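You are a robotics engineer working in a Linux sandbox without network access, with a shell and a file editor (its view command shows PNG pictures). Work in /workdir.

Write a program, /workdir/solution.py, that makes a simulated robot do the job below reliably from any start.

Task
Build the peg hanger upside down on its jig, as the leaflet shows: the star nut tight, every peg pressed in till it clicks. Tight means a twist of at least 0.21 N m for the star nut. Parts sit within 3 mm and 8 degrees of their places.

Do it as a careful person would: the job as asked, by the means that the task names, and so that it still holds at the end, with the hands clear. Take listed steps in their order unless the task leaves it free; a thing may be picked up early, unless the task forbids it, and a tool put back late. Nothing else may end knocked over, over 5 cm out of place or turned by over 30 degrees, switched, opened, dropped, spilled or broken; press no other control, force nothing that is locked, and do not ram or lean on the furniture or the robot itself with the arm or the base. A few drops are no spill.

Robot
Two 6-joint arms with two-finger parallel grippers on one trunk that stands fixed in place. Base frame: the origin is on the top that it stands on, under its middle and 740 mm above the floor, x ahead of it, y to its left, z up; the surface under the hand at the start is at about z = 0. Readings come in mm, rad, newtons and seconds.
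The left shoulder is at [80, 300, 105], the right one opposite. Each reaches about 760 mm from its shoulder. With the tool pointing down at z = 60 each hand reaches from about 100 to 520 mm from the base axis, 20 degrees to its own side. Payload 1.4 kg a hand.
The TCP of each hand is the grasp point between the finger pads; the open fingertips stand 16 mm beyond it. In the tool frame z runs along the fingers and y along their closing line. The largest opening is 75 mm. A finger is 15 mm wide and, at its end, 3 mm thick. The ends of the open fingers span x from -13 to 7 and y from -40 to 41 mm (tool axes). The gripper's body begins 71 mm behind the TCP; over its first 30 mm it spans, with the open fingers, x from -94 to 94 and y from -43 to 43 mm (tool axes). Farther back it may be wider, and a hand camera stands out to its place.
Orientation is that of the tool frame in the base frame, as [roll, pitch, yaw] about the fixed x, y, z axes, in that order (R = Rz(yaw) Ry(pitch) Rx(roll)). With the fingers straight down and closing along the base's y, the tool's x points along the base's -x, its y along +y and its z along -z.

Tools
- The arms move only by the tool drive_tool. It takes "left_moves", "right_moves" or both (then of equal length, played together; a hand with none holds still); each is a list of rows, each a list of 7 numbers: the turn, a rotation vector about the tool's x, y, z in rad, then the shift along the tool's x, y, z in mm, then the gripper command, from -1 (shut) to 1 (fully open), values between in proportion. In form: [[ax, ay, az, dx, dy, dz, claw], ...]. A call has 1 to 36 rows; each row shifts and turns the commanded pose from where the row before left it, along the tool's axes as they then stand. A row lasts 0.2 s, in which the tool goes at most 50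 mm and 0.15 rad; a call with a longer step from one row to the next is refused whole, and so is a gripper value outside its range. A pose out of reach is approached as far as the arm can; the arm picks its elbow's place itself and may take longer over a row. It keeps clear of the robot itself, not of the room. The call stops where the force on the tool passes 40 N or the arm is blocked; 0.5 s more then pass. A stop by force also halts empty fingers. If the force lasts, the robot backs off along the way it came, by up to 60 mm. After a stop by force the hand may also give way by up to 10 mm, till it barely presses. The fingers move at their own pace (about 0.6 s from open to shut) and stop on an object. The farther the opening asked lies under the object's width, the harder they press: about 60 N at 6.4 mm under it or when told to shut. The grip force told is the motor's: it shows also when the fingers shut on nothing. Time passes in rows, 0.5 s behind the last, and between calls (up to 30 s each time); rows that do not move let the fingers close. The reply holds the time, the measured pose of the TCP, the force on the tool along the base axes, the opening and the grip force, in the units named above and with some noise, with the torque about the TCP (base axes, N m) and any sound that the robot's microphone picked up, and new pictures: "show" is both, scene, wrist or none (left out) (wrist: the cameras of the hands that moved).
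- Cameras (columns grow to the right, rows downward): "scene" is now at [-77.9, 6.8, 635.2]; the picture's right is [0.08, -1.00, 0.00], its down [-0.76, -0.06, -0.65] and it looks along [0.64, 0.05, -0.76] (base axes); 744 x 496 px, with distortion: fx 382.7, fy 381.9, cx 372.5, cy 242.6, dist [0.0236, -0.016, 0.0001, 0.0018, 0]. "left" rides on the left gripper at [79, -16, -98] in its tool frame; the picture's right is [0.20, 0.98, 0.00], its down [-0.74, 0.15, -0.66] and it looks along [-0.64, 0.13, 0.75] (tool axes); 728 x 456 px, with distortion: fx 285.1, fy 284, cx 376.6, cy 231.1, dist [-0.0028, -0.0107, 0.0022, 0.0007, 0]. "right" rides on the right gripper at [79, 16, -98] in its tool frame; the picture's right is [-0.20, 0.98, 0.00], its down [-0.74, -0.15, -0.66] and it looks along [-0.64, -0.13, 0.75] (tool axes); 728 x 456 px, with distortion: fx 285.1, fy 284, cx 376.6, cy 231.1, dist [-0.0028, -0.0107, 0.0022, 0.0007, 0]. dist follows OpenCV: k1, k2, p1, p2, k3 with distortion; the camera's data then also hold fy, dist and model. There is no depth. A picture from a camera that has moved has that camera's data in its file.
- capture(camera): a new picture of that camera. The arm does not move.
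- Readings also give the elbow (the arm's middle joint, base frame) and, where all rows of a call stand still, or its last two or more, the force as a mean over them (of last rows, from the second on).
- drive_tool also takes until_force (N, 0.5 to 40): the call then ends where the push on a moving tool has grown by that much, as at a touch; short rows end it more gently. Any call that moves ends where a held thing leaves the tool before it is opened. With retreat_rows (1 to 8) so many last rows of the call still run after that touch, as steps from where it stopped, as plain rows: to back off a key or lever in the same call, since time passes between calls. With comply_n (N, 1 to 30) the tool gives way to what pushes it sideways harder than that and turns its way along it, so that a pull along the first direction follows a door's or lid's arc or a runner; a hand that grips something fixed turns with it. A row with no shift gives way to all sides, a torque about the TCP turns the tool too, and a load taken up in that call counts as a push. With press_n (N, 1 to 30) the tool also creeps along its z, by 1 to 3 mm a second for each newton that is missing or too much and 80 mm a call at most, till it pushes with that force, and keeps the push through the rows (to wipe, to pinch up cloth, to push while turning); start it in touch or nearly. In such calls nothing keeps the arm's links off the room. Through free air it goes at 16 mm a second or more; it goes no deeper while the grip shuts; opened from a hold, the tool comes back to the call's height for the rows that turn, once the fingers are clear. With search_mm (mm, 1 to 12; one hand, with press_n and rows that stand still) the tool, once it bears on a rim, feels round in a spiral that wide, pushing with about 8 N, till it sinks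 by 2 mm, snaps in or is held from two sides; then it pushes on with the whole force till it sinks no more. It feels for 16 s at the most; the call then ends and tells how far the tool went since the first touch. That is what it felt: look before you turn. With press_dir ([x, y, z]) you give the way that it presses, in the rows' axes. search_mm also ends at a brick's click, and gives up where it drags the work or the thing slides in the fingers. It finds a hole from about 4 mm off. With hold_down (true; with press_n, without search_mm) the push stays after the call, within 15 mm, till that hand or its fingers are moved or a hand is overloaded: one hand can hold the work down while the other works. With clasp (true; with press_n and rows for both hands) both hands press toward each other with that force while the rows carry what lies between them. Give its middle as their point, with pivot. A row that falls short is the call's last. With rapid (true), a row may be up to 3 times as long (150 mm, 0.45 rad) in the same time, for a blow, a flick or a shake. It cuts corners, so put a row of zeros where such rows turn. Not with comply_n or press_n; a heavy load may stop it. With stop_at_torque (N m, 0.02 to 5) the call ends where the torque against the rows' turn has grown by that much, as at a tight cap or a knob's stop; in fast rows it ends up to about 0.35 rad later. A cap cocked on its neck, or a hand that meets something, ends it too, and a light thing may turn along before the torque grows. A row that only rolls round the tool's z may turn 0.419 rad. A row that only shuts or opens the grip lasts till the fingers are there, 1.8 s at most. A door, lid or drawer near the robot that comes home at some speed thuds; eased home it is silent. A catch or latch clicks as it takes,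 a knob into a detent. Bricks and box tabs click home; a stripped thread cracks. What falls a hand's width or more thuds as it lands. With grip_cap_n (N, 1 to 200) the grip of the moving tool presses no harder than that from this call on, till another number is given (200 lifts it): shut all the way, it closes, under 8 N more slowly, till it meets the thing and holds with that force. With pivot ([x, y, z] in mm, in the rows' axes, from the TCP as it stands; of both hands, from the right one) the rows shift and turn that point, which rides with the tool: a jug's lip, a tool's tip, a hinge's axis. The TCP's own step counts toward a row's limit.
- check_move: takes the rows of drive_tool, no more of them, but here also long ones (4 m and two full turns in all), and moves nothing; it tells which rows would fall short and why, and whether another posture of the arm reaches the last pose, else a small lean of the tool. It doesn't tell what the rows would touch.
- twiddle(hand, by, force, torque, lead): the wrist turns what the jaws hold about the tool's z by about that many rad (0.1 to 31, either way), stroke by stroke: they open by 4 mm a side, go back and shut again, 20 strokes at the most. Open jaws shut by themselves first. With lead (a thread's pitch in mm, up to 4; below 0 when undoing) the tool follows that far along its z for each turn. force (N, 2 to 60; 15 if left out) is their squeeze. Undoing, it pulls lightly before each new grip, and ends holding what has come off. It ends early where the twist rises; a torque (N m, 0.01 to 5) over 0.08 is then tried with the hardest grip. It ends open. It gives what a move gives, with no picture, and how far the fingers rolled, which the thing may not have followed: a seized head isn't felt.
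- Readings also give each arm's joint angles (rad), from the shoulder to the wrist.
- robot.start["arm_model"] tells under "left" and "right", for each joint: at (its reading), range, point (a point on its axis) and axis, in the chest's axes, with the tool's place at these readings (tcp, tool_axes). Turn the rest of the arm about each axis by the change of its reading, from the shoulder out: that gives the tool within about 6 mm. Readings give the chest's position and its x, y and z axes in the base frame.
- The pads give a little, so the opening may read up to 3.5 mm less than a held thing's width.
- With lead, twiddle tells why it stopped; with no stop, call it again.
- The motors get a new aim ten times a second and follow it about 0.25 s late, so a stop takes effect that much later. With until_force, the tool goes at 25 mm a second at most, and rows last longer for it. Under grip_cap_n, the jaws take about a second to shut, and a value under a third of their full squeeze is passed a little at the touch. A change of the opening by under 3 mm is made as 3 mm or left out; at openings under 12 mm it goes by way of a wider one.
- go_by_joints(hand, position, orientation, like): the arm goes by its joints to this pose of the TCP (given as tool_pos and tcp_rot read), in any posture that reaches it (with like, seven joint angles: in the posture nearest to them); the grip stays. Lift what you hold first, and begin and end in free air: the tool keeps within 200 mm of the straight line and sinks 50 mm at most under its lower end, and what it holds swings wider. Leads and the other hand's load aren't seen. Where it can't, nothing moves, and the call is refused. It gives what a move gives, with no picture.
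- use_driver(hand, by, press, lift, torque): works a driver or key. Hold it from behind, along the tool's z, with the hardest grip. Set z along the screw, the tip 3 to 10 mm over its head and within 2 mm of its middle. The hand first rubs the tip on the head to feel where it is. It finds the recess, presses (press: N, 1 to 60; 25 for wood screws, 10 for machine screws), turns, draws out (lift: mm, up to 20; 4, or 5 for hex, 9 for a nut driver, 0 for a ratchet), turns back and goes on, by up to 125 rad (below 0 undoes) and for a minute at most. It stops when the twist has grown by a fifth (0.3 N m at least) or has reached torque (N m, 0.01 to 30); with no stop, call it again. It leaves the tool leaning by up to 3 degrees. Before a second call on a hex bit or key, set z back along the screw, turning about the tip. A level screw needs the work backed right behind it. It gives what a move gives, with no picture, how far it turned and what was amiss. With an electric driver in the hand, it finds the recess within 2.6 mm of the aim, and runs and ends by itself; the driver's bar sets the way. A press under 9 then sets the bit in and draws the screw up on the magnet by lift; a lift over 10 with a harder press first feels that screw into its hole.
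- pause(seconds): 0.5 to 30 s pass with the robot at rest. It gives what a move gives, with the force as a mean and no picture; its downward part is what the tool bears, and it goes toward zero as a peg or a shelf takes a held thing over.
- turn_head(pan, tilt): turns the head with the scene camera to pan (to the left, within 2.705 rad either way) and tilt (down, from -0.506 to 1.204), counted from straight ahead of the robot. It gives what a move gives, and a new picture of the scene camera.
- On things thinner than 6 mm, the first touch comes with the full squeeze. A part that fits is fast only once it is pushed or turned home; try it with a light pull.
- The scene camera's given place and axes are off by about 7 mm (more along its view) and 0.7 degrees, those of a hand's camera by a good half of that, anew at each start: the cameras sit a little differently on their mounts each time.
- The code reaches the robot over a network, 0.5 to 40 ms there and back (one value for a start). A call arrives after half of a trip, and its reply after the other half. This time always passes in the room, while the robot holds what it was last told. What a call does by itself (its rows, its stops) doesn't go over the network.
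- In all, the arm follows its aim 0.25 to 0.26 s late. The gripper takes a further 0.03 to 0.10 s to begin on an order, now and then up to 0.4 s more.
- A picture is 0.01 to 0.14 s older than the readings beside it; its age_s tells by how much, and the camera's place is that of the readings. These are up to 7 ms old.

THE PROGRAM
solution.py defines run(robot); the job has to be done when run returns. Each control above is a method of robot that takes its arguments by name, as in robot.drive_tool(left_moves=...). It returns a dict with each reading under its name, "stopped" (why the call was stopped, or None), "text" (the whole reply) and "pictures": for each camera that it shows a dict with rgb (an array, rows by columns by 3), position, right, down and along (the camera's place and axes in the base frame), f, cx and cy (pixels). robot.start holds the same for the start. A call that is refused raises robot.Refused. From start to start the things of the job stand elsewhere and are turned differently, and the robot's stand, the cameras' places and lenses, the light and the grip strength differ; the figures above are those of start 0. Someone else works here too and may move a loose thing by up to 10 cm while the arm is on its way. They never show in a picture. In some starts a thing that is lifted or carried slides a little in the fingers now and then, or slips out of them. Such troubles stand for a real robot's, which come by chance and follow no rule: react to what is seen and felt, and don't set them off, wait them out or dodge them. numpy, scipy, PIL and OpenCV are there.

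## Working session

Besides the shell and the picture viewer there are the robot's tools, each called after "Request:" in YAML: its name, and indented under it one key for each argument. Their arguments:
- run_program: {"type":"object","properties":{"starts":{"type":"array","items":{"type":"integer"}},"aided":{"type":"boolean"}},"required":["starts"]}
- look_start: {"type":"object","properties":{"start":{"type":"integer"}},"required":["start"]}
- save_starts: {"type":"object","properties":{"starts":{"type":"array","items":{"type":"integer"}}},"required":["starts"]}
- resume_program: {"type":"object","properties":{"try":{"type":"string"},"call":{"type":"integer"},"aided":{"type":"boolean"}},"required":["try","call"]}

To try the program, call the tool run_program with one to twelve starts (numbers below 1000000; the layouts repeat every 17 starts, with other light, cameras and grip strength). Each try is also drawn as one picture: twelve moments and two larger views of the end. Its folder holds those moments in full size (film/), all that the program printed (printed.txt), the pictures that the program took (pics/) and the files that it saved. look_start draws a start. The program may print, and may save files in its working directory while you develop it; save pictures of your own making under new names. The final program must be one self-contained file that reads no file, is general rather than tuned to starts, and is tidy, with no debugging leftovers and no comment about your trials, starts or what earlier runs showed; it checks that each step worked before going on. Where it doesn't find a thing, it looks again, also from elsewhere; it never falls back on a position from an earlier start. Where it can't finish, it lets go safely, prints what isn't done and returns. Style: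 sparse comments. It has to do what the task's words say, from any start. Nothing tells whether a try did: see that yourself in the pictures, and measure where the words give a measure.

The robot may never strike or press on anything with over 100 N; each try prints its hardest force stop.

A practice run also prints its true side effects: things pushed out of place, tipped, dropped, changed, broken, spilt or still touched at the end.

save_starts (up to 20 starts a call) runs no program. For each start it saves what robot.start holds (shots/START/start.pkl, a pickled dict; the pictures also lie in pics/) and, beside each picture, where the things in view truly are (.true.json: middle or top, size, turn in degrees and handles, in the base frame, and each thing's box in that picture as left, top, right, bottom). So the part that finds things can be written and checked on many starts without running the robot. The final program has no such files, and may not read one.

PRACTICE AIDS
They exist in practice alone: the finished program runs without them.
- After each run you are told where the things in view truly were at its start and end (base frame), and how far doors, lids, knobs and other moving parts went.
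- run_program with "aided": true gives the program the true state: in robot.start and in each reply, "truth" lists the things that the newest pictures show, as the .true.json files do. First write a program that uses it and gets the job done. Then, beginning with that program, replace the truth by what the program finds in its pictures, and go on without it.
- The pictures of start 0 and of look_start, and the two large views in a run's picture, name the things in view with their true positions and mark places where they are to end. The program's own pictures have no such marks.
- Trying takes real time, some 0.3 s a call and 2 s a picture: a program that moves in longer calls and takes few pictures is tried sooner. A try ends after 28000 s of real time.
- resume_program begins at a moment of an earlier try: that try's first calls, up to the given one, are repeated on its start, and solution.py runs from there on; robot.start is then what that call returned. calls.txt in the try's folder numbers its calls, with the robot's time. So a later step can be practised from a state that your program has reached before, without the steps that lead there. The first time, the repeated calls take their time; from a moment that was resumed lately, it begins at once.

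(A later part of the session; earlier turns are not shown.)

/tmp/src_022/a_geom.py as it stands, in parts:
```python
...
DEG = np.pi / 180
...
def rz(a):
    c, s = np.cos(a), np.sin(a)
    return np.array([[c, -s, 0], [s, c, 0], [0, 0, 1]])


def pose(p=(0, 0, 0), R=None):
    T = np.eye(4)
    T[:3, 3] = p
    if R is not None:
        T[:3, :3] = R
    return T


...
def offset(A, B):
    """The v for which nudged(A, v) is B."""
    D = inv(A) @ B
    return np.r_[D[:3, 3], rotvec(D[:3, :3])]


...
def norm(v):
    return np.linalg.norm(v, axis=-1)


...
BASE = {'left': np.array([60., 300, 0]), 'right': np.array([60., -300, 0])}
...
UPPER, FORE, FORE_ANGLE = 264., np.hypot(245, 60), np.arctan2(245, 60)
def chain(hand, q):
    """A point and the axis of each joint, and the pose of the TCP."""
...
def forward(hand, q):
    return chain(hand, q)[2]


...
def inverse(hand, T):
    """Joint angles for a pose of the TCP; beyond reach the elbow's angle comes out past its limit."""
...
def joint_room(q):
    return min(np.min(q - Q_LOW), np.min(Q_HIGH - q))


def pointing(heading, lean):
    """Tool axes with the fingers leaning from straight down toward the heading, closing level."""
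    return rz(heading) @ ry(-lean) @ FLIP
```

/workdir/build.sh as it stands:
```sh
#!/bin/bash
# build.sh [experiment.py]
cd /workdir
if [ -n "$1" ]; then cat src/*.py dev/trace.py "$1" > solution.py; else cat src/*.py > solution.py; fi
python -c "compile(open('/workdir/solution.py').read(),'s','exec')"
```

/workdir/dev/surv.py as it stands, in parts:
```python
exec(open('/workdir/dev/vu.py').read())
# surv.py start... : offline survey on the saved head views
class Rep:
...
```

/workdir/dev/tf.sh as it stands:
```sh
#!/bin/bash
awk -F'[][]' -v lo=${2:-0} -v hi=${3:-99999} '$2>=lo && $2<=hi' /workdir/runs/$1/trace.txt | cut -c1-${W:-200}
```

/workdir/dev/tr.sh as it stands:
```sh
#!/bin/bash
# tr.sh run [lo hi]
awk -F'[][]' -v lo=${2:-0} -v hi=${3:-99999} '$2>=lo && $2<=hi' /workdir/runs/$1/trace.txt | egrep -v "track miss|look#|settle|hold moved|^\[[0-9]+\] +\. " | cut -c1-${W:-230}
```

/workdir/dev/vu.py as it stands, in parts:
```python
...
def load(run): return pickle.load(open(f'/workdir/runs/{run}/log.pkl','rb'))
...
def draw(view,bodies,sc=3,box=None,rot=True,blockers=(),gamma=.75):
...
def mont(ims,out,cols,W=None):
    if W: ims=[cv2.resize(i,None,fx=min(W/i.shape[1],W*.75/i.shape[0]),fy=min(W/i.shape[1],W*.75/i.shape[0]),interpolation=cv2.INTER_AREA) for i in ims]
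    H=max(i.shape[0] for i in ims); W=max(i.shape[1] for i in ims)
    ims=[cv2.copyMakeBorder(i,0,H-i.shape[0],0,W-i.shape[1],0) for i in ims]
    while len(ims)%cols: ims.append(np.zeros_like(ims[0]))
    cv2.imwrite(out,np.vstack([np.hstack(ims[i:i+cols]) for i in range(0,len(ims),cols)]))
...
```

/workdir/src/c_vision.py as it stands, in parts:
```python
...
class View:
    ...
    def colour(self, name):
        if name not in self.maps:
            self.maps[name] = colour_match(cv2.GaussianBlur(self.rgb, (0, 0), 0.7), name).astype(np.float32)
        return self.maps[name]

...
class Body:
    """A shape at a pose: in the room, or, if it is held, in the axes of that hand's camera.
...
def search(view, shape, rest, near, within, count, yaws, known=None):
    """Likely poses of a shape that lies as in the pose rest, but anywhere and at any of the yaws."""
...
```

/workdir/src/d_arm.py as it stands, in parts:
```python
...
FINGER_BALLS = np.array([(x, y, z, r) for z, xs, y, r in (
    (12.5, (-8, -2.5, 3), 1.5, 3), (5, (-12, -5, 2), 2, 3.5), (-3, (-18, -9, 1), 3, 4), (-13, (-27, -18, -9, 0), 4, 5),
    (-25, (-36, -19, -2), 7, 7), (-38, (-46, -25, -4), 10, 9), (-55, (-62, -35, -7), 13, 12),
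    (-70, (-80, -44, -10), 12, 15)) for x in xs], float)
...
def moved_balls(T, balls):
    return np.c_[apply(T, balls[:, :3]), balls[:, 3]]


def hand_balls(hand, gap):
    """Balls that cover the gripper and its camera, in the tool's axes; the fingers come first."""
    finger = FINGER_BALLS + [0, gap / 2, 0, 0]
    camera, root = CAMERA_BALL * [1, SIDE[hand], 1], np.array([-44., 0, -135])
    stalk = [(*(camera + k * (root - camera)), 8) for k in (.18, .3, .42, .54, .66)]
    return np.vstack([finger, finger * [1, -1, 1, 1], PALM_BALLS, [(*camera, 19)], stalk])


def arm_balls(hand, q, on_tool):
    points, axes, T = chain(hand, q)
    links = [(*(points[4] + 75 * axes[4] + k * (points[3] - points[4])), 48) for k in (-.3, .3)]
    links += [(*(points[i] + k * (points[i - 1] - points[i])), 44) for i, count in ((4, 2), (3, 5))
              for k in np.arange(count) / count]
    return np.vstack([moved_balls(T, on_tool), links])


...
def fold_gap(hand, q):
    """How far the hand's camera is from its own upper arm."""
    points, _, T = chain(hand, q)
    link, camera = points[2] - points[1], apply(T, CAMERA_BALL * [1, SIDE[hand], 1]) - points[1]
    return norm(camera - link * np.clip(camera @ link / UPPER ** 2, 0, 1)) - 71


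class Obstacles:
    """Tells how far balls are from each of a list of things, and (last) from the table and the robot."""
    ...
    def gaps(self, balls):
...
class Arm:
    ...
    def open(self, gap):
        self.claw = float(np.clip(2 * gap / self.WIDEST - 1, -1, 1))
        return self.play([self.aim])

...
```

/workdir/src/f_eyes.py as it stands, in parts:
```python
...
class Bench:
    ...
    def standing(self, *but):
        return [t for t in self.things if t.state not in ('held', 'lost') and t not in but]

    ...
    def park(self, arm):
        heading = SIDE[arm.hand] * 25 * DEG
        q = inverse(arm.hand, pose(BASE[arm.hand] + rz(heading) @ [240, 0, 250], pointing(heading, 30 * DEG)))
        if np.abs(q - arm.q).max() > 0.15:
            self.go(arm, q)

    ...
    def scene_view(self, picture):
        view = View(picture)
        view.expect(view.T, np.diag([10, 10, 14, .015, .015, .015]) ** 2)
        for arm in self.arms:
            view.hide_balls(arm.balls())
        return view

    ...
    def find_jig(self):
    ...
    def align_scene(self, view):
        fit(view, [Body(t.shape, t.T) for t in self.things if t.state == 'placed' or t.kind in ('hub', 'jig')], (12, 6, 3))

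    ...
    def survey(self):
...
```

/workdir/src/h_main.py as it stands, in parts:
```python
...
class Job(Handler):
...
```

View /tmp/s.png

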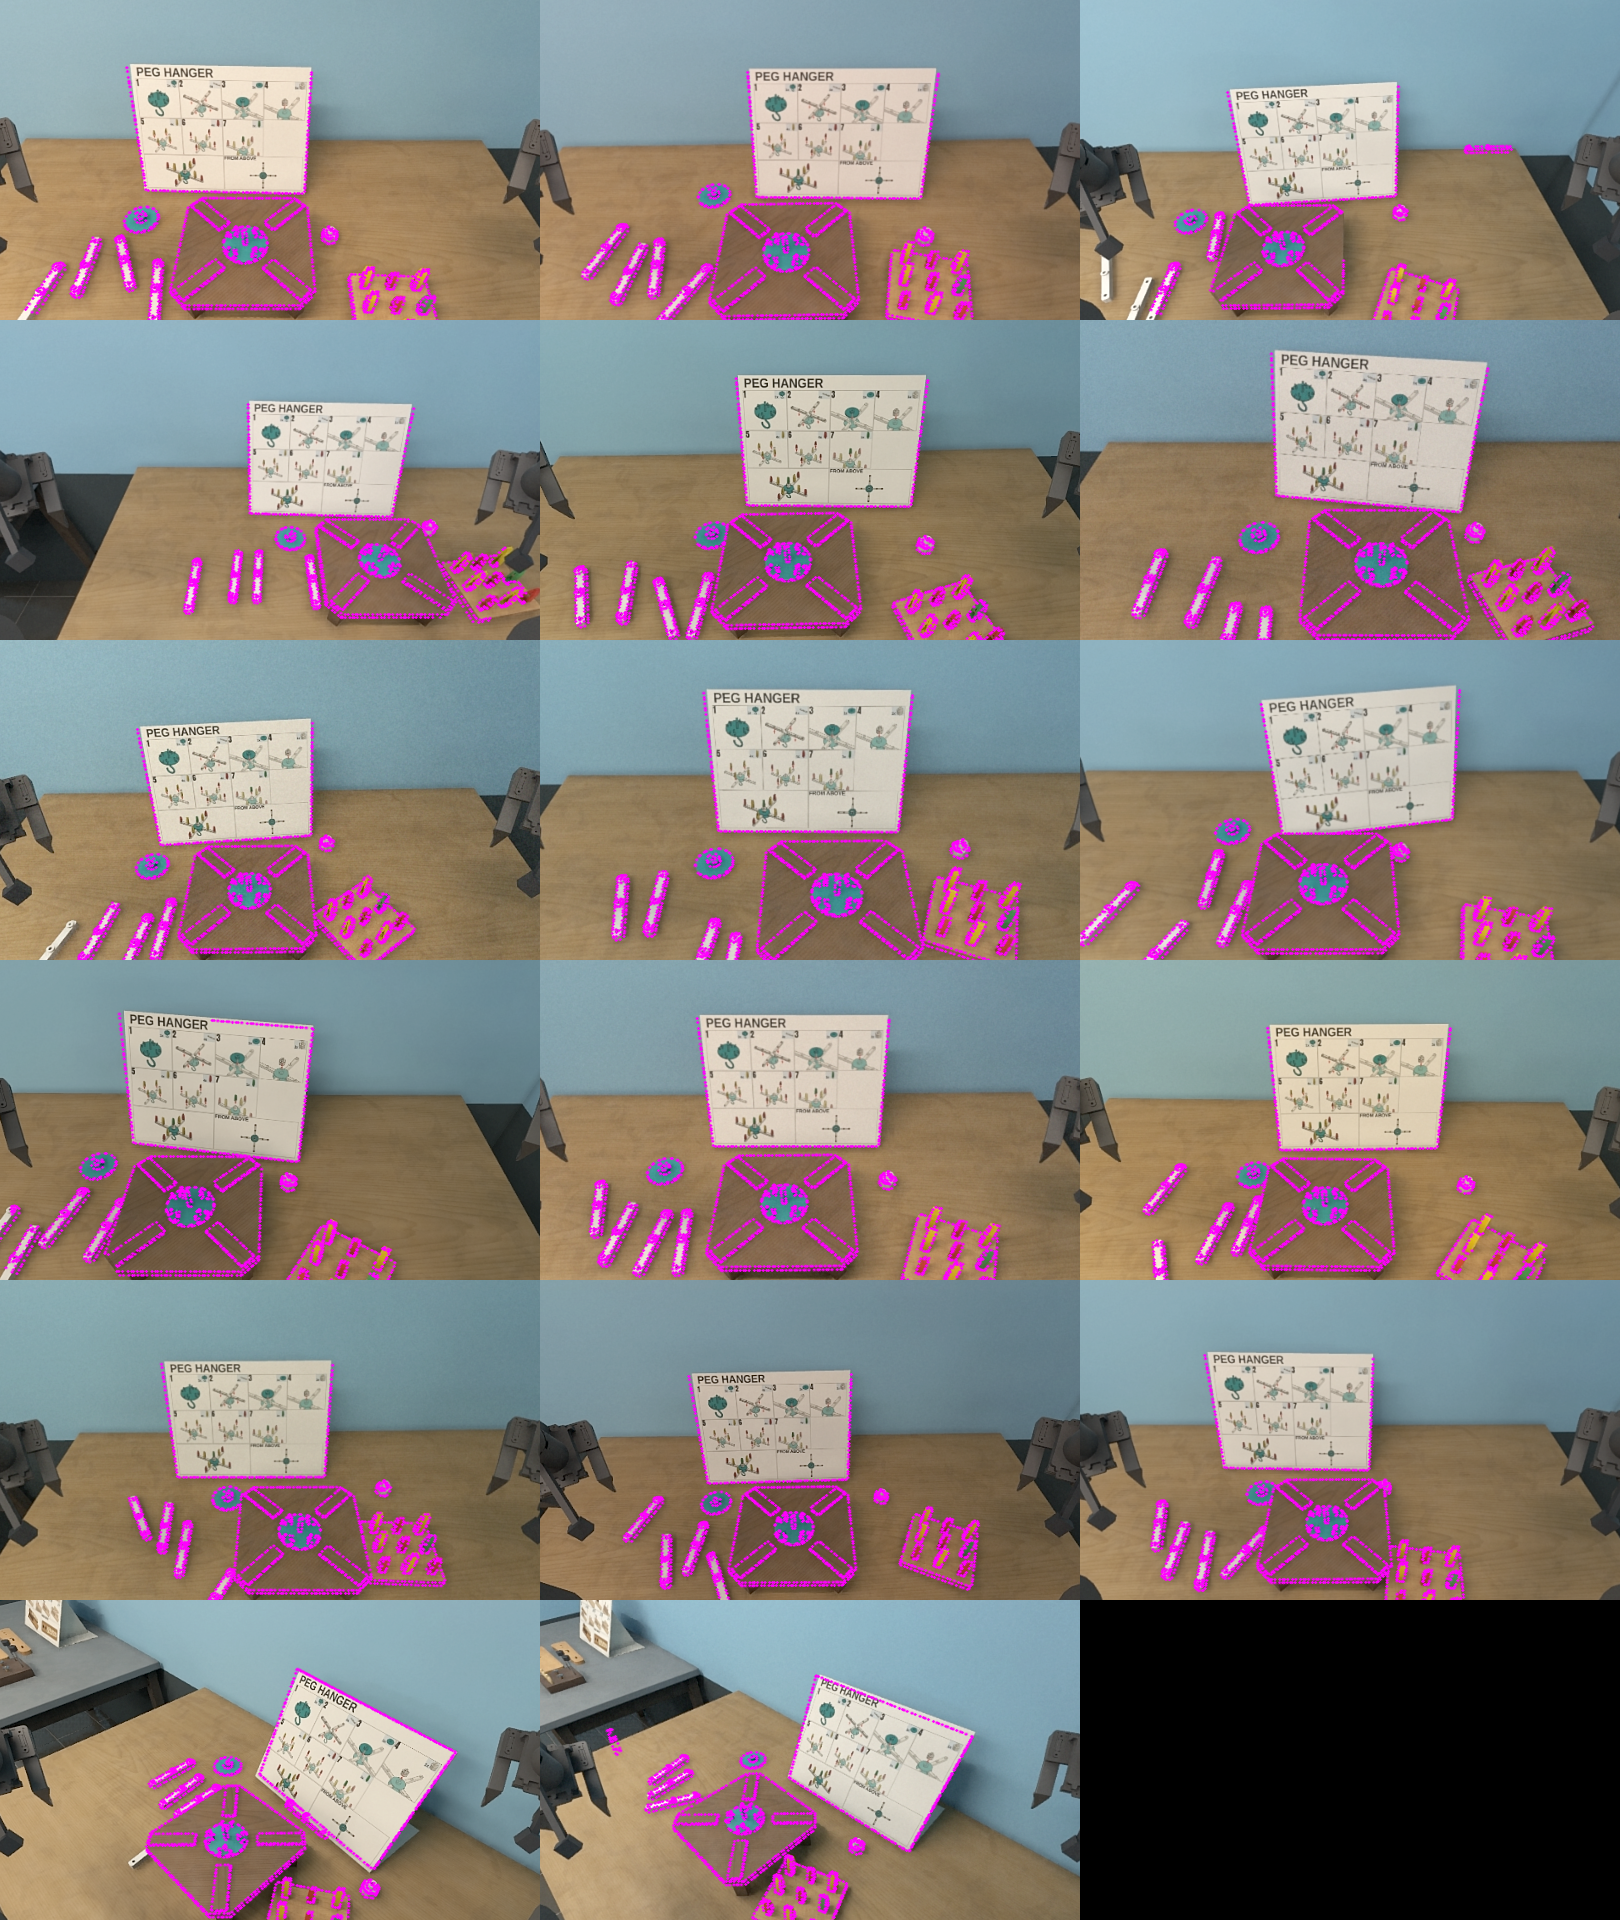

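```bash
cd /workdir; cat > /tmp/d1.py <<'E'
import sys; sys.argv=['x']
exec(open('/workdir/dev/surv.py').read().split('ims=[]')[0])
ims=[]
for n in (36,40):
    r=Rep(n); job=Job(r); job.find_jig(); job.survey()
    for k in (1,2,5):
        v=job.scene_view(r.V[k]['pictures']['scene']); job.align_scene(v)
        im=draw(v,[Body(t.shape,t.T) for t in job.standing()],1,rot=False); im[v.hidden]//=2
        w=(v.colour('white')*255).astype(np.uint8)
        ims.append(im if k!=5 else np.dstack([w]*3))
        if k==2: ims.append(None)
    ims=[i for i in ims if i is not None]
mont(ims,'/tmp/s.png',3,640)
E
python /tmp/d1.py
```

```text
(no output)
```

View /tmp/s.png

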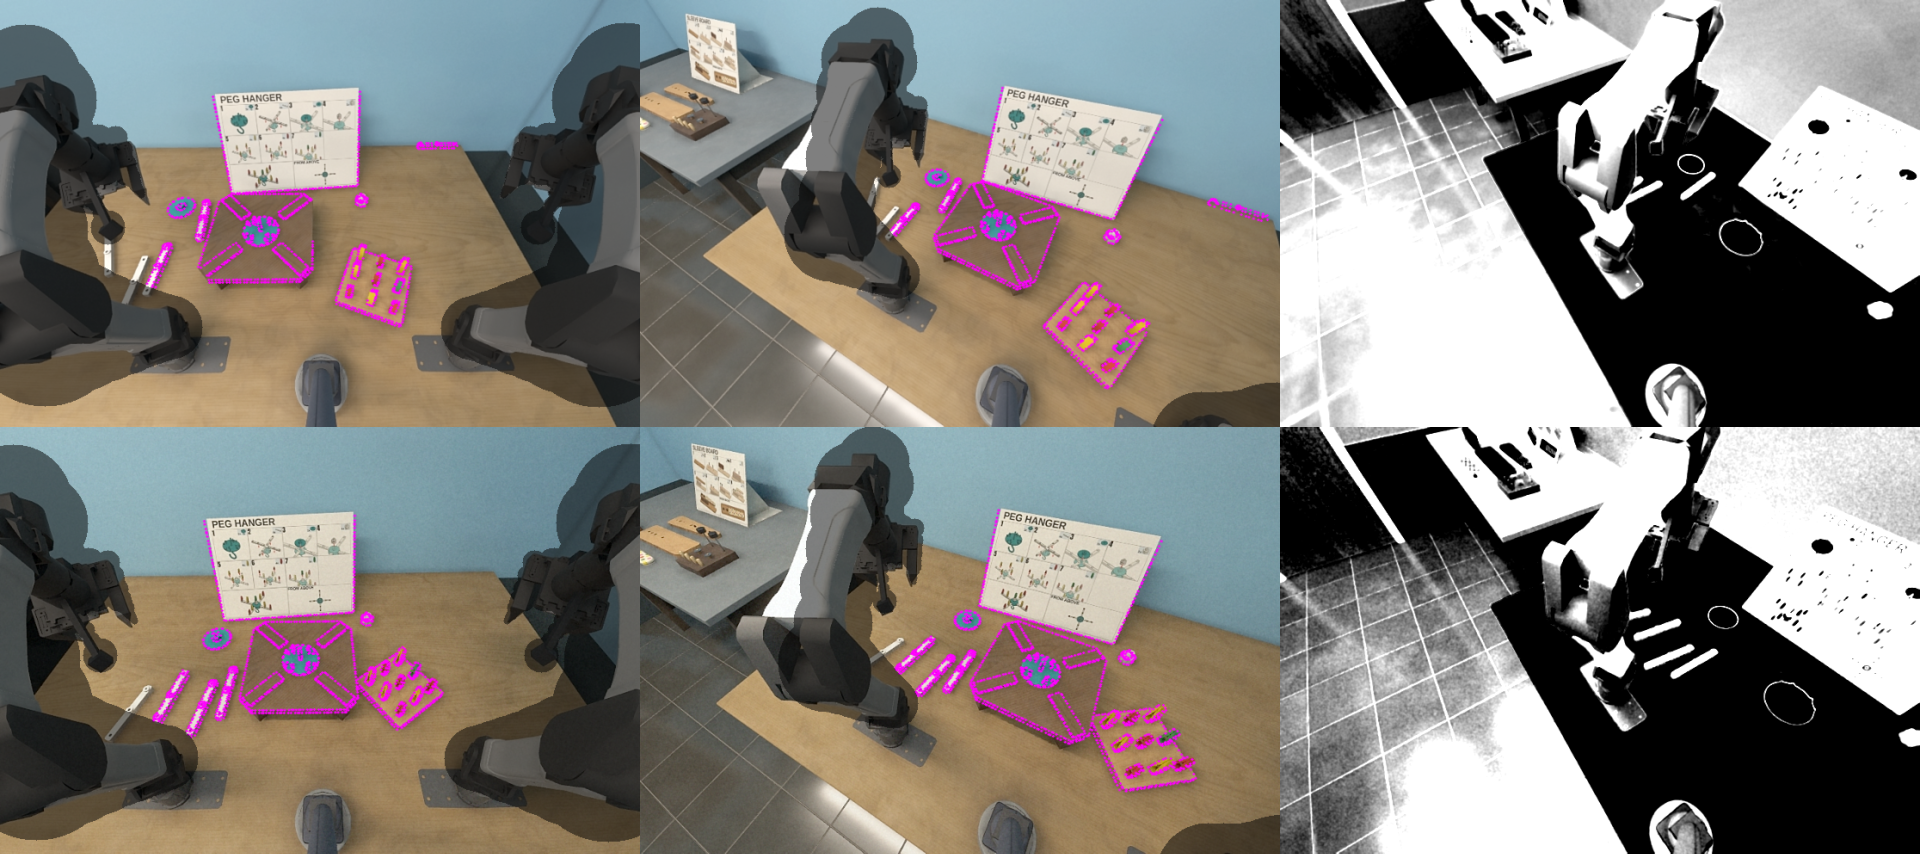

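```bash
cd /workdir; grep -h TROUBLE runs/023_start2*/trace.txt | cut -d' ' -f3- | sort | uniq -c | sort -rn; for s in 21 28; do echo == $s; W=170 dev/tr.sh 023_start$s 560 1500 | grep -v "snap\|PRESS True" | head -60; done
```

```text
      7 the yellow peg is not where it was
      6 the red peg is not where it was
      3 the right arm was stopped on its way
      3 cannot make out the red peg in the hand
      2 the lock disc does not go down on its seat
      1 the yellow peg does not go into the stand
      1 the star nut is not where it was
      1 the star nut is not to be found
      1 the red peg does not click in
      1 the hanger arm is not where it was
      1 out of the right arm's reach
      1 out of the left arm's reach
== 21
[564] PICK right yellow[247, -199, 15]108 lean 15 w 13.7 at [ 0.0  2.5 31.7] heading -90 real 784
[608] PICK right yellow[158, -279, 15]106 lean -30 w 16 at [-2.1  0.0 42.3] heading 180 real 847
[613] TROUBLE the yellow peg is not where it was
[613] SEEK yellow[157, -278, 15]106 
[615] follow_stand True stand[213, -267, 0]-74
[619] seek ends None yellow[159, -279, 14]106
[619] PICK right yellow[159, -279, 14]106 lean -30 w 16 at [-2.1  0.0 42.3] heading 180 real 861
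[624] TROUBLE the yellow peg is not where it was
[624] SEEK yellow[157, -278, 14]106 fell
[633] seek ends None yellow[158, -278, 15]107
[633] PICK right yellow[158, -278, 15]107 lean -30 w 16 at [-2.1  0.0 42.3] heading 180 real 881
[638] TROUBLE the yellow peg is not where it was
[638] SEEK yellow[157, -277, 14]105 fell
[647] seek ends None yellow[158, -278, 15]106
[647] PICK right yellow[158, -278, 15]106 lean -30 w 16 at [-2.1  0.0 42.3] heading 180 real 901
[652] TROUBLE the yellow peg is not where it was
[652] SEEK yellow[158, -277, 15]105 fell
[661] seek ends None yellow[158, -279, 14]106
[661] PICK right yellow[194, -214, 15]105 lean 15 w 16 at [-2.5  0.0 31.7] heading 0 real 920
[707] PICK right yellow[272, -300, 15]107 lean 30 w 16 at [ 3.9 -0.0 30.8] heading 180 real 988
[723] TROUBLE out of the right arm's reach
[724] PUT DOWN [ 271.7 -301.1   15.0] 152 0
[745]    feel_in left 0.5
[750] PICK right yellow[157, -279, 15]105 lean -30 w 16 at [-2.1  0.0 42.3] heading 180 real 1035
[755] TROUBLE the yellow peg is not where it was
[755] SEEK yellow[158, -277, 15]105 fell
[764] seek ends None yellow[158, -279, 15]106
[764] PICK right yellow[158, -279, 15]106 lean -30 w 16 at [-2.1  0.0 42.3] heading 180 real 1053
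[769] TROUBLE the yellow peg is not where it was
[769] SEEK yellow[158, -277, 14]105 fell
[778] seek ends None yellow[159, -279, 13]106
[778] PICK right yellow[159, -279, 13]106 lean -30 w 16 at [-2.1  0.0 42.3] heading 180 real 1070
[783] TROUBLE the yellow peg is not where it was
[783] SEEK yellow[159, -277, 13]106 fell
[792] seek ends None yellow[158, -278, 14]106
[792] PICK right yellow[274, -300, 15]154 lean 20 w 13.7 at [ 0.0  3.0 31.4] heading -90 real 1087
[837] MAKE_WAY yellow[161, -279, 17]105 fell
[837] PICK right yellow[161, -279, 17]105 lean -10 w 16 at [-0.1  0.0 42.7] heading 180 real 1149
[850] PUT DOWN [ 277.1 -302.5   15.0] 148 0
[976]    feel_in left 10.2
[976] TROUBLE the yellow peg does not go into the stand
[977] PUT DOWN [ 246.1 -204.0   15.0] -122 0
[1027]    feel_in left 0.9
[1032] PICK left yellow[251, -202, 15]-122 lean 30 w 13.7 at [-0.0 -3.9 30.8] heading 90 real 1294
[1074] PICK right red[179, -331, 15]106 lean 15 w 16 at [ 2.5 -0.0 25.0] heading 180 real 1355
[1119] PICK left red[150, -230, 15]108 lean 30 w 16 at [ 3.9 -0.0 32.0] heading 180 real 1404
[1179] PICK right red[266, -254, 15]105 lean 35 w 16 at [-4.3  0.0 31.6] heading 0 real 1478
[1195] TROUBLE cannot make out the red peg in the hand
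[1197] TROUBLE cannot make out the red peg in the hand
[1199] TROUBLE cannot make out the red peg in the hand
[1199] PUT DOWN [ 262.5 -251.4   15.0] -33 0
[1233]    feel_in left 0.7
[1238] PICK right red[263, -253, 15]-32 lean 25 w 11.75 at [-0.0 -3.4 24.5] heading 90 real 1525
[1286]    PRESS False height 11.4
[1286] TROUBLE the red peg does not click in
[1319] PICK left red[213, -265, 15]103 lean 30 w 16 at [ 3.9 -0.0 24.2] heading 180 real 1632
[1323] TROUBLE out of the left arm's reach
[1323] PICK left red[217, -268, 15]105 lean 35 w 16 at [ 4.3 -0.0 31.6] heading 180 real 1638
[1392] PICK right green[230, -320, 15]102 lean 25 w 16 at [ 3.4 -0.0 28.0] heading 180 real 1727
[1453]    ASSEMBLY end hu[ 0.2 -0.0  0.0]-0.8 ye1.1 ye0.7 ye0.4 ye0.6 re0.8 re1.0 re1.0 re0.5 gr-0.8 ba[27.8  0.2 93.8]0.7 ba[ 0.9 26.6 93.8]0.5 ba[ -0.3 -26.6  93.9]0.6 
== 28
[580] PICK right yellow[261, -244, 15]63 lean 20 w 13.7 at [ 0.0  3.0 31.4] heading -90 real 836
[627] PICK right yellow[302, -278, 15]47 lean 30 w 16 at [-3.9  0.0 30.8] heading 0 real 913
[640] PUT DOWN [ 260.2 -241.2   15.0] -38 0
[663]    feel_in left 0.3
[668] PICK left yellow[262, -242, 15]-37 lean 50 w 13.7 at [ 0.0  5.2 29.2] heading -90 real 962
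[720] PICK right red[225, -284, 15]52 lean 25 w 11.75 at [ 0.0  3.4 24.5] heading -90 real 1052
[768] PICK right red[274, -322, 15]-129 lean 15 w 16 at [ 2.5 -0.0 32.8] heading 180 real 1125
[810] PICK right red[220, -210, 15]52 lean 20 w 11.75 at [ 0.0  3.0 24.8] heading -90 real 1171
[853] MAKE_WAY red[156, -295, 15]51 
[853] PICK left red[156, -295, 15]51 lean 50 w 16 at [ 5.2 -0.0 30.4] heading 180 real 1227
[857] TROUBLE the red peg is not where it was
[857] SEEK red[156, -295, 15]51 
[859] follow_stand True stand[226, -283, 0]-128
[871] seek ends None red[156, -297, 15]52
[871] MAKE_WAY red[156, -297, 15]52 fell
[871] PICK left red[156, -297, 15]52 lean 50 w 16 at [ 5.2 -0.0 30.4] heading 180 real 1246
[875] TROUBLE the red peg is not where it was
[875] SEEK red[156, -297, 15]52 fell
[893] seek ends None red[156, -296, 14]52
[893] MAKE_WAY red[156, -296, 14]52 fell
[893] PICK left red[156, -296, 14]52 lean 50 w 16 at [ 5.2 -0.0 30.4] heading 180 real 1270
[897] TROUBLE the red peg is not where it was
[897] SEEK red[156, -296, 14]52 fell
[915] seek ends None red[155, -296, 15]-135
[915] MAKE_WAY red[155, -296, 15]-135 fell
[915] PICK right red[155, -296, 15]-135 lean 5 w 11.75 at [-0.0 -1.5 33.2] heading 90 real 1294
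[921]     drive_tool None ["right hand out of reach, approached as far as the arm can: row 7 (row 7: the arm would meet the robot's body; short by 8.0 mm and 0.0 rad)"]
[921] TROUBLE the right arm was stopped on its way
[923] MAKE_WAY red[156, -296, 17]-128 fell
[923] PICK left red[156, -296, 17]-128 lean 50 w 16 at [-5.2  0.0 30.4] heading 0 real 1301
[928] TROUBLE the red peg is not where it was
[928] SEEK red[156, -296, 17]-128 fell
[946] seek ends None red[156, -296, 13]54
[946] MAKE_WAY red[156, -296, 13]54 fell
[946] PICK left red[156, -296, 13]54 lean 50 w 16 at [ 5.2 -0.0 30.4] heading 180 real 1327
[950] TROUBLE the red peg is not where it was
[950] SEEK red[156, -296, 13]54 fell
[968] seek ends None red[155, -296, 15]-132
[968] MAKE_WAY red[155, -296, 15]-132 fell
[968] PICK right red[155, -296, 15]-132 lean 5 w 11.75 at [-0.0 -1.5 33.2] heading 90 real 1353
[974]     drive_tool None ["right hand out of reach, approached as far as the arm can: row 7 (row 7: the arm would meet the robot's body; short by 7.0 mm and 0.0 rad)"]
[974] TROUBLE the right arm was stopped on its way
[976] MAKE_WAY red[156, -296, 16]-129 fell
[976] PICK left red[156, -296, 16]-129 lean 50 w 16 at [-5.2  0.0 30.4] heading 0 real 1360
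[981] TROUBLE the red peg is not where it was
[981] SEEK red[156, -296, 16]-129 fell
[999] seek ends None red[154, -298, 15]-142/tilt4
[999] MAKE_WAY red[154, -298, 15]-142/tilt4 fell
[999] PICK right red[154, -298, 15]-142/tilt4 lean 5 w 11.75 at [-0.0 -1.5 33.2] heading 90 real 1385
[1005]     drive_tool None ["right hand out of reach, approached as far as the arm can: row 6 (row 6: the arm would meet the robot's body; short by 4.0 mm and 0.0 rad)"]
[1005] TROUBLE the right arm was stopped on its way
[1009]    ASSEMBLY end hu[ 0.2  0.8 -0.1]-0.4 ye0.6 ye-0.2 ye-0.7 ye-0.5 re0.8 re-0.6 re-0.1 ba[-26.4   0.7  93.9]0.7 ba[26.4 -0.3 93.7]-0.4 ba[ -0.7 -25.5  93.8]-0.1 di[
[1009] real 1391
```

```bash
cd /workdir; cat > dev/selfc.py <<'E'
def experiment(robot):
    job = Job(robot); rng = np.random.default_rng(1); out = []
    for arm in job.arms:
        job.park(arm)
    while len(out) < 700:
        arm = job.arms[len(out) % 2]
        a = rng.uniform(-60, 60) * DEG; r = rng.uniform(70, 230); z = rng.choice([25, 45, 70, 130, 160, 200, 250])
        T = pose(BASE[arm.hand] + rz(a) @ [r, 0, z], pointing(a + rng.uniform(-125, 125) * DEG, rng.uniform(-30, 50) * DEG))
        q = inverse(arm.hand, T)
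        if joint_room(q) < .06 or fold_gap(arm.hand, q) < -10: continue
        path = [arm.reading + (q - arm.reading) * k for k in np.linspace(0, 1, 7)]
        P = [forward(arm.hand, x) for x in path]
        rows = [[*np.roll(offset(A, B), 3).tolist(), 0.] for A, B in zip(P, P[1:])]
        try: text = robot.check_move(**{arm.hand + '_moves': rows})['text']
        except robot.Refused as e: text = 'REFUSED ' + str(e)
        out.append((arm.hand, q, text))
    pickle.dump(out, open('selfc.pkl', 'wb'))
E
./build.sh dev/selfc.py
```

```text
(no output)
```

Request:
run_program:
  starts: [0]

```text
start 0: the program ran to its end; ended at 26 s after 702 calls; force stops 0; side effects: none; picture: runs/026_start0/film.png
truly, at the start (base frame, mm): hanger arm middle [262.0, 235.0, 9.0], turned 8.0 degrees; hanger arm middle [332.0, 318.0, 9.0], turned 25.0 degrees; hanger arm middle [323.0, 397.0, 9.0], turned -178.0 degrees; hanger arm middle [254.0, 465.0, 9.0], turned -10.0 degrees; lock disc middle [459.0, 315.0, 9.0], turned -89.0 degrees; large yellow peg middle [167.0, -239.0, 43.0], turned -92.0 degrees; small red peg middle [169.0, -187.0, 34.0], turned -92.0 degrees; large yellow peg middle [221.0, -189.0, 43.0], turned -92.0 degrees; small red peg middle [165.0, -290.0, 34.0], turned -92.0 degrees; large yellow peg middle [273.0, -191.0, 43.0], turned -92.0 degrees; small red peg middle [219.0, -241.0, 34.0], turned -92.0 degrees; large yellow peg middle [269.0, -295.0, 43.0], turned -92.0 degrees; small red peg middle [271.0, -243.0, 34.0], turned -92.0 degrees; star nut middle [405.0, -138.0, 17.0], turned -66.0 degrees; green peg middle [217.0, -293.0, 39.0], turned -92.0 degrees; peg stand middle [219.0, -241.0, 8.0], turned -92.0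 degrees
truly, at the end (base frame, mm): hanger arm middle [262.0, 235.0, 9.0], turned 8.0 degrees; hanger arm middle [332.0, 318.0, 9.0], turned 25.0 degrees; hanger arm middle [323.0, 397.0, 9.0], turned -178.0 degrees; hanger arm middle [254.0, 465.0, 9.0], turned -10.0 degrees; lock disc middle [459.0, 315.0, 9.0], turned -89.0 degrees; large yellow peg middle [167.0, -239.0, 43.0], turned -92.0 degrees; small red peg middle [169.0, -187.0, 34.0], turned -92.0 degrees; large yellow peg middle [221.0, -189.0, 43.0], turned -92.0 degrees; small red peg middle [165.0, -290.0, 34.0], turned -92.0 degrees; large yellow peg middle [273.0, -191.0, 43.0], turned -92.0 degrees; small red peg middle [219.0, -241.0, 34.0], turned -92.0 degrees; large yellow peg middle [269.0, -295.0, 43.0], turned -92.0 degrees; small red peg middle [271.0, -243.0, 34.0], turned -92.0 degrees; star nut middle [405.0, -138.0, 17.0], turned -66.0 degrees; green peg middle [217.0, -293.0, 39.0], turned -92.0 degrees; peg stand middle [219.0, -241.0, 8.0], turned -92.0 degrees
```

```bash
cd /workdir; cat > /tmp/d2.py <<'E'
exec(open('/workdir/dev/vu.py').read())
import collections
D=pickle.load(open('runs/026_start0/selfc.pkl','rb'))
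print(collections.Counter(re.sub(r'[\d.]+','N',t)[:150] for _,_,t in D).most_common(6))
rows=[]
obs=Obstacles([])
for h,q,t in D:
    bad=bool(re.search(r"row 6[^)]*body",t)) or 'body' in t
    points,_,T=chain(h,q); B=moved_balls(T,hand_balls(h,30)); 
    link=points[2]-points[1]; X=B[:,:3]-points[1]
    d=norm(X-link*np.clip(X@link/UPPER**2,0,1)[:,None])-B[:,3]
    nf=2*len(FINGER_BALLS)
    rows.append((bad,fold_gap(h,q),obs.gaps(arm_balls(h,q,hand_balls(h,30))).min(),d[:nf].min(),d[nf:nf+9].min(),d[nf+9:].min(),*T[:3,3]-BASE[h],*q))
R=np.array(rows); ok=(R[:,1]>23)&(R[:,2]>1.5)
print(len(R),R[:,0].sum(),'accepted',ok.sum(),'of them bad',R[ok,0].sum())
print(R[ok&(R[:,0]>0)][:40].round(1))
for k in (3,4):
    print(k,np.sort(R[ok&(R[:,0]==0),k])[:30].round())
E
python /tmp/d2.py
```

```text
[('every row is in reach', 534), ("right hand would fall short: row N (row N: the arm would meet the robot's body; short by N mm and N rad; no clear posture reaches the last pose from h", 51), ("left hand would fall short: row N (row N: the arm would meet the robot's body; short by N mm and N rad; no clear posture reaches the last pose from he", 45), ("right hand would fall short: row N, N (row N: the arm would meet the robot's body; short by N mm and N rad; no clear posture reaches the last pose fro", 31), ("left hand would fall short: row N, N (row N: the arm would meet the robot's body; short by N mm and N rad; no clear posture reaches the last pose from", 28), ("right hand would fall short: row N, N, N (row N: the arm would meet the robot's body; short by N mm and N rad; no clear posture reaches the last pose ", 7)]
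700 166.0 accepted 482 of them bad 32.0
[[   1.    28.5   13.    60.2   57.6   79.6   83.9  -98.4   45.    -0.6   -0.8    1.1   -0.5   -0.4   -0.9]
 [   1.    32.1    9.2   70.5   68.2   84.1   96.9   77.3   25.     0.4   -0.4    1.    -0.5    0.    -0.9]
 [   1.    99.2   21.1   68.2   65.2  126.3  129.1    3.2   45.    -0.2   -0.6    1.    -0.4   -0.1   -1.4]
 [   1.    64.7    2.7   46.9   48.3  103.    99.2  -38.8   45.    -0.6   -0.7    1.    -0.4   -0.1   -1.1]
 [   1.    23.3   21.4   73.6   63.4   74.5  143.7  -53.5   45.    -0.9   -0.7    1.1   -0.6    0.8    1.3]
 [   1.    73.1   20.    64.4   64.2  115.7  114.6  -50.6   45.    -0.5   -0.6    1.    -0.5   -0.2   -1.2]
 [   1.    53.     9.4   62.9   55.2   92.9   66.1 -111.9   25.    -0.8   -0.7    1.1   -0.6   -0.4   -1.2]
 [   1.    80.7    9.    55.3   54.1  112.6  110.6  -39.9   45.    -0.4   -0.6    1.    -0.4    0.3    1.5]
 [   1.    32.6   16.5   65.7   59.2   83.4  133.6  -41.    45.    -0.8   -0.6    1.    -0.5    0.7    1.5]
 [   1.    65.9    7.4   82.3   81.5  117.9   86.9  -94.1   25.    -1.4   -0.1    0.9   -0.5    0.3   -0.8]
 [   1.    35.6   29.5   90.2   94.9   87.6   71.3 -113.9   45.    -1.2   -0.4    0.9   -0.5   -0.    -0.6]
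 [   1.    89.8    6.7   52.7   48.6  106.4   97.4   73.    25.     0.8   -0.6    1.1   -0.4    0.1    1.8]
 [   1.    43.9    9.1   66.2   66.2   95.9  109.6  -32.    25.     0.    -0.4    1.    -0.5   -0.     0.7]
 [   1.    29.6    4.1   42.4   50.2   81.6   71.8  -52.1   45.    -1.    -0.6    1.    -0.4    0.    -0.6]
 [   1.    48.5    7.2   68.4   68.4  100.5   76.1   79.6   25.     1.6   -0.1    1.    -0.5   -0.3    0.6]
 [   1.    33.9   31.1  116.6  104.7   85.9  142.4 -140.6   45.    -1.2   -0.6    1.1   -0.9    0.7    1. ]
 [   1.    87.1    3.1   50.    48.5  105.4   97.9   60.3   25.     0.5   -0.6    1.    -0.4    0.3    1.9]
 [   1.    57.    11.4   52.7   51.7  103.2  106.4   17.5   45.    -0.7   -0.2    1.    -0.4    0.4   -0.7]
 [   1.    53.5   16.1   61.4   67.4  105.5  121.4  -12.8   70.    -0.4   -0.6    0.9   -0.3    0.4    1.5]
 [   1.    49.4   19.7   63.7   63.8  101.3  103.1  -67.4   45.    -0.8   -0.6    1.    -0.4   -0.1   -1.1]
 [   1.    55.7   23.3   63.8   77.1  107.7   64.1  -89.    70.    -0.5   -0.4    0.8   -0.3   -0.1    0.7]
 [   1.    87.6   10.2   56.4   54.1  114.8   71.9   91.8   45.     0.4   -0.6    1.    -0.4    0.1   -1.2]
 [   1.    65.4   11.9   55.2   63.3  113.5   61.9  -94.3   70.    -1.1   -0.6    0.9   -0.2    0.4    1.6]
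 [   1.    68.2    9.4   71.7   68.1  112.6   84.7   96.8   25.     1.1   -0.5    1.    -0.6    0.     1. ]
 [   1.    53.3    9.1   54.1   49.3   92.5   69.6  -92.2   25.    -0.9   -0.6    1.1   -0.5    0.2    1.1]
 [   1.    55.4    9.4   55.7   60.   105.9  108.2   25.7   70.    -0.5   -0.5    0.9   -0.3    0.2   -1. ]
 [   1.    37.5    6.4   49.7   50.2   88.1   60.6   69.5   25.     0.2   -0.3    1.    -0.5    0.2   -0.6]
 [   1.    33.9    7.3   57.9   59.9   85.9   59.7   73.7   25.     1.6   -0.2    1.    -0.5   -0.2    0.6]
 [   1.    51.3   27.2   95.1  104.8  103.3   77.5 -103.2   45.    -1.5    0.     0.8   -0.4    0.3   -0.5]
 [   1.    61.8    7.7   52.    60.   109.5  106.2  -37.8   70.    -0.6   -0.7    0.9   -0.3    0.4    1.4]
 [   1.    64.4    3.1   48.9   48.8  102.3  111.6   15.8   45.     0.2   -0.7    1.    -0.4   -0.3   -1.3]
 [   1.    49.     2.6   46.3   57.8  100.4   97.    26.1   70.    -0.1   -0.7    0.9   -0.3   -0.    -1.1]]
3 [63. 69. 69. 69. 71. 72. 72. 72. 72. 73. 73. 73. 73. 73. 73. 74. 76. 77. 77. 77. 77. 78. 78. 78. 79. 81. 81. 82. 82. 82.]
4 [61. 65. 66. 66. 67. 69. 70. 72. 72. 72. 73. 73. 74. 74. 74. 75. 75. 75. 76. 76. 76. 76. 77. 77. 78. 78. 79. 79. 80. 80.]
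```

```bash
cd /workdir; cat >> /tmp/d2.py <<'E'
print()
bad=R[:,0]>0; okf=R[:,1]>23
G=[]
for h,q,t in D:
    T=forward(h,q); B=moved_balls(T,hand_balls(h,30)); B[:,:3]-=BASE[h]; G.append(B)
G=np.array(G); rho=np.hypot(G[...,0],G[...,1])
for name,sl in (('all',slice(None)),('nocam',slice(0,nf+9)),('palm+cam',slice(nf,None))):
  best=[]
  for H in range(40,200,10):
    for shape in ('cyl','caps'):
        dz=np.maximum(G[:,sl,2]-H,0)
        d=(np.hypot(rho[:,sl],dz) if shape=='caps' else np.hypot(np.maximum(rho[:,sl]-58,0),dz)+58)-G[:,sl,3]; d=d.min(1)
        thr=np.sort(d[bad&okf])[-1]; best.append(((~bad&okf&(d<thr)).sum(),H,shape,round(thr),np.sort(d[bad&okf])[-5:].round()))
  print(name,*sorted(best,key=lambda b:b[0])[:3],sep='\n  ')
E
python /tmp/d2.py | tail -13
```

```text
all
  (np.int64(42), 40, 'cyl', 118, array([107., 108., 108., 108., 118.]))
  (np.int64(51), 50, 'cyl', 117, array([103., 104., 105., 107., 117.]))
  (np.int64(52), 40, 'caps', 118, array([102., 104., 105., 107., 118.]))
nocam
  (np.int64(89), 190, 'cyl', 111, array([ 88.,  98., 107., 110., 111.]))
  (np.int64(90), 170, 'cyl', 113, array([ 88.,  98., 107., 110., 113.]))
  (np.int64(90), 180, 'cyl', 112, array([ 88.,  98., 107., 110., 112.]))
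palm+cam
  (np.int64(83), 70, 'cyl', 135, array([131., 132., 135., 135., 135.]))
  (np.int64(90), 60, 'cyl', 144, array([140., 141., 141., 142., 144.]))
  (np.int64(90), 80, 'cyl', 131, array([121., 122., 126., 128., 131.]))
```

```bash
cd /workdir; cat >> /tmp/d2.py <<'E'
print('box')
best=[]
for hx,hy,H in itertools.product(range(20,100,10),range(20,130,10),range(0,160,15)):
    d=(np.linalg.norm(np.maximum(np.abs(G[...,:3])-[hx,hy,H],0),axis=-1)-G[...,3]).min(1)
    thr=np.sort(d[bad&okf])[-2]; best.append((int((~bad&okf&(d<thr)).sum()),hx,hy,H,round(thr),np.sort(d[bad&okf])[-5:].round()))
print(*sorted(best,key=lambda b:b[0])[:8],sep='\n')
E
python /tmp/d2.py | tail -9
```

```text
box
(25, 30, 20, 45, 76, array([74., 75., 75., 76., 88.]))
(26, 20, 20, 15, 94, array([89., 91., 93., 94., 94.]))
(26, 20, 20, 45, 84, array([78., 79., 83., 84., 92.]))
(26, 20, 20, 60, 79, array([74., 78., 78., 79., 89.]))
(26, 20, 30, 0, 95, array([ 92.,  95.,  95.,  95., 101.]))
(26, 20, 30, 75, 73, array([65., 71., 71., 73., 78.]))
(26, 30, 20, 30, 81, array([79., 79., 79., 81., 89.]))
(27, 20, 20, 30, 89, array([81., 86., 88., 89., 92.]))
```

```bash
cd /workdir; cat >> /tmp/d2.py <<'E'
print('two')
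A=np.minimum(R[:,3],R[:,4])<61
rest=bad&okf&~A; print('left',rest.sum(),'good lost',(~bad&okf&A).sum())
for i in np.nonzero(rest)[0]:
    d=np.linalg.norm(G[i,:,:3]-[0,0,40],axis=1)-G[i,:,3]; k=d.argmin(); print(D[i][0],'ball',k-nf,G[i,k].round(),round(d[k]),'cam',G[i,nf+9].round(),re.search('short by ([\d.]+)',D[i][2])[1])
best=[]
for z0 in range(0,110,10):
  for rc in (0,10,20,30,40):
    rad=G[0,:,3].copy(); rad[nf+9]+=rc
    d=(np.linalg.norm(G[...,:3]-[0,0,z0],axis=-1)-rad).min(1); thr=d[rest].max(); best.append((int((~bad&okf&(d<thr)).sum()),z0,rc,round(thr)))
print(sorted(best)[:6])
E
python /tmp/d2.py 2>&1 | sed -n '/^two/,$p'
```

```text
two
left 15 good lost 1
left ball -7 [88. 53. 63.  9.] 96 cam [ 17. 106. 136.  19.] 4.0
right ball -7 [104.   4.  83.   9.] 104 cam [148. 102. 142.  19.] 9.0
right ball 9 [  13. -100.   62.   19.] 84 cam [  13. -100.   62.   19.] 8.0
right ball -7 [ 90. -45.  83.   9.] 100 cam [144.  52. 135.  19.] 16.0
right ball -7 [ 56. -93.  59.   9.] 101 cam [126. -72. 157.  19.] 16.0
right ball -17 [  54. -109.   48.    4.] 118 cam [106. -31. 152.  19.] 4.0
left ball -32 [ 96. -10.  63.   9.] 91 cam [  64. -101.  137.   19.] 5.0
left ball -32 [43. 80. 56.  9.] 83 cam [105.  73. 162.  19.] 32.0
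right ball 9 [   6. -113.   59.   19.] 96 cam [   6. -113.   59.   19.] 7.0
right ball -42 [104.  -8.  72.   4.] 105 cam [  59. -122.  131.   19.] 17.0
left ball -7 [ 80. -59.  83.   9.] 99 cam [120.  31. 143.  19.] 22.0
left ball -9 [  11. -102.   69.    9.] 98 cam [119. -94. 173.  19.] 22.0
left ball -48 [ 56. -74.  58.   3.] 92 cam [  -3. -120.  188.   19.] 12.0
left ball -32 [62. 86. 63.  9.] 100 cam [146.  26. 128.  19.] 10.0
right ball -23 [ 67. -88.  36.   3.] 107 cam [103. -92. 182.  19.] 7.0
[(28, 0, 0, 123), (29, 10, 0, 120), (31, 0, 10, 123), (32, 10, 10, 120), (33, 20, 0, 119), (37, 0, 20, 123)]
```

```bash
cd /workdir; W=190 dev/tf.sh 023_start21 1254 1322 | grep -v "track miss" | cut -c1-170 | head -50; python - <<'E'
exec(open('/workdir/dev/vu.py').read())
C=pickle.load(open('runs/023_start21/calls.pkl','rb'))
for i in range(1272,1287):
    t,k,r=C[i]; print(i+1,t,np.array(r.get('right_tool_pos',0)),np.array(r.get('right_force',0)))
E
```

```text
[1258] look#198 r cam [ 0.7 -1.4 -0.0  0.0  0.1 -0.3] hu:0.68/84 ji:0.62/88 ye:0.80/92 ye:0.71/190 ye:0.84/28 re:0.62/37 ba:0.72/43 ba:0.76/213 ba:0.78/22 ba:0.81/25 di:0
[1258]       hold moved (tool axes) [-0.1  0.0  0.0] [ 0.0 -0.3 -0.0] part at [ -1.0 152.4 123.9] [ -0.1  -0.4 -89.0]
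[1259]    settle True miss [ 0.4  0.4 -0.5] lag [-2.5 -6.0  3.1 -7.8 -2.3  0.7]
[1262]    . dab off [0.12, 0.64, -1.2] F [ 1.7 11.0  6.1]
[1263] look#199 r cam [-0.4 -0.5  0.2  0.0 -0.0 -0.2] hu:0.67/88 ji:0.75/89 ye:0.79/107 ye:0.68/191 ye:0.80/46 re:0.55/23 ba:0.72/43 ba:0.75/209 ba:0.75/28 ba:0.82/29 di:
[1263]       hold moved (tool axes) [0.0 0.0 0.1] [ 0.1  0.5 -0.0] part at [ -2.0 145.0 120.4] [  0.4   0.2 -89.3]
[1263]    . rim off [1.46, -3.62, -0.0]
[1267]    settle True miss [-0.5  0.4  0.1] lag [ 1.9  9.7 -7.9  5.0 -1.5 -0.6]
[1268] look#200 r cam [-0.8  0.8  1.0 -0.2 -0.2  0.1] hu:0.65/88 ji:0.65/83 ye:0.78/104 ye:0.70/188 ye:0.83/32 re:0.53/29 ba:0.76/40 ba:0.77/214 ba:0.76/24 ba:0.81/26 di:
[1268]       hold moved (tool axes) [-0.0 -0.0 -0.0] [-0.0 -0.0  0.0] part at [ -0.3 147.7 125.2] [  0.4  -0.2 -89.3]
[1272]    settle False miss [-0.2  0.4 -1.7] lag [ 2.9  4.4  2.1  0.4 -6.1 -4.4]
[1275]    . dab off [0.61, 0.23, 0.19] F [1.0 3.1 3.8]
[1286]    PRESS False height 11.4
[1286] TROUBLE the red peg does not click in
[1289] look#201 r cam [ 0.0 -1.6 -0.6  0.4 -0.0 -0.3] hu:0.67/81 ji:0.72/90 ye:0.79/102 ye:0.75/163 ye:0.81/64 re:0.75/68 ba:0.56/63 ba:0.80/200 ba:0.75/37 ba:0.86/40 di:
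[1289]       hold moved (tool axes) [-0.1 -0.1  0.2] [ 0.2 -0.1  0.0] part at [ -4.3 150.6 156.0] [ -0.1  -0.2 -88.8]
[1294] look#202 r cam [ 0.6 -1.3 -1.2  0.2  0.2 -0.3] hu:0.66/85 ji:0.73/84 ye:0.75/100 ye:0.73/184 ye:0.80/28 re:0.48/39 ba:0.67/44 ba:0.79/217 ba:0.80/23 ba:0.81/26 di:
[1294]       hold moved (tool axes) [-0.0 -0.0  0.4] [-0.0  0.8  0.1] part at [ -0.6 150.2 128.6] [ -0.0   0.5 -89.2]
[1297]    settle True miss [0.9 0.1 0.1] lag [  0.8  -2.8  -7.9   2.9 -11.2  -2.5]
[1300]    . dab off [1.84, 0.2, -0.8] F [1.0 3.8 1.4]
[1301] look#203 r cam [ 0.0 -0.3  0.3 -0.0  0.1 -0.0] hu:0.67/90 ji:0.73/88 ye:0.80/110 ye:0.67/202 ye:0.81/33 re:0.49/21 ba:0.71/45 ba:0.77/220 ba:0.77/23 ba:0.80/26 di:
[1301]       hold moved (tool axes) [-0.2  0.0  0.3] [-0.2 -0.3  0.0] part at [  0.9 143.8 120.9] [  1.1  -0.3 -89.4]
[1301]    . rim off [4.65, -2.83, -0.0]
[1304]    settle True miss [-0.8  0.4  0.7] lag [ 2.6  9.8 -4.4  3.7 -1.8 -1.6]
[1305] look#204 r cam [-1.2  0.5  0.5 -0.1 -0.2 -0.0] hu:0.67/84 ji:0.74/83 ye:0.75/102 ye:0.71/186 ye:0.80/36 re:0.52/32 ba:0.73/40 ba:0.78/214 ba:0.75/25 ba:0.81/28 di:
[1305]       hold moved (tool axes) [-0.0 -0.0 -0.0] [-0.0 -0.0  0.0] part at [ -0.9 147.8 125.5] [  0.2  -0.1 -89.6]
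[1307]    settle True miss [-0.2 -0.2  0.2] lag [ 0.3 10.2 -1.5  0.1  2.7 -2.2]
[1310]    . dab off [0.99, -0.9, -2.07] F [-1.5 -6.5  1.3]
[1315]     drive_tool None ['heard: snap']
[1317]    PRESS True height 0.8
[1319] PICK left red[213, -265, 15]103 lean 30 w 16 at [ 3.9 -0.0 24.2] heading 180 real 1632
1273 drive_tool [200.8 167.9 155.4] [1.4 4.  4.1]
1274 drive_tool [201.9 167.8 154.9] [0.5 2.7 4.9]
1275 drive_tool [201.9 167.6 155. ] [1.  3.1 3.8]
1276 drive_tool [202.1 167.4 154.1] [-1.6 -5.5 -0.3]
1277 drive_tool [202.1 167.3 154. ] [ 1.   9.5 11.5]
1278 drive_tool [200.5 168.  152.9] [ 0.9  3.4 12. ]
1279 drive_tool [201.1 167.5 152.4] [ 0.4  1.9 13.5]
1280 drive_tool [198.5 167.4 151.4] [ 0.3 -2.4 16.2]
1281 drive_tool [198.  167.3 150.3] [ 1.1  2.5 20.2]
1282 drive_tool [199.4 165.5 148.3] [-0.9 -0.5 22.2]
1283 drive_tool [198.4 165.2 147.3] [-0.7 -0.1 25.2]
1284 drive_tool [197.9 165.6 142.3] [-0.2 -0.1 26.6]
1285 drive_tool [202.2 167.4 154.6] [-2.4 -9.1 -0.3]
1286 drive_tool [201.6 166.7 156.1] [-1.2 -3.2 -2.5]
1287 drive_tool [202.3 165.2 216.1] [ 2.9 11.4  6. ]
```

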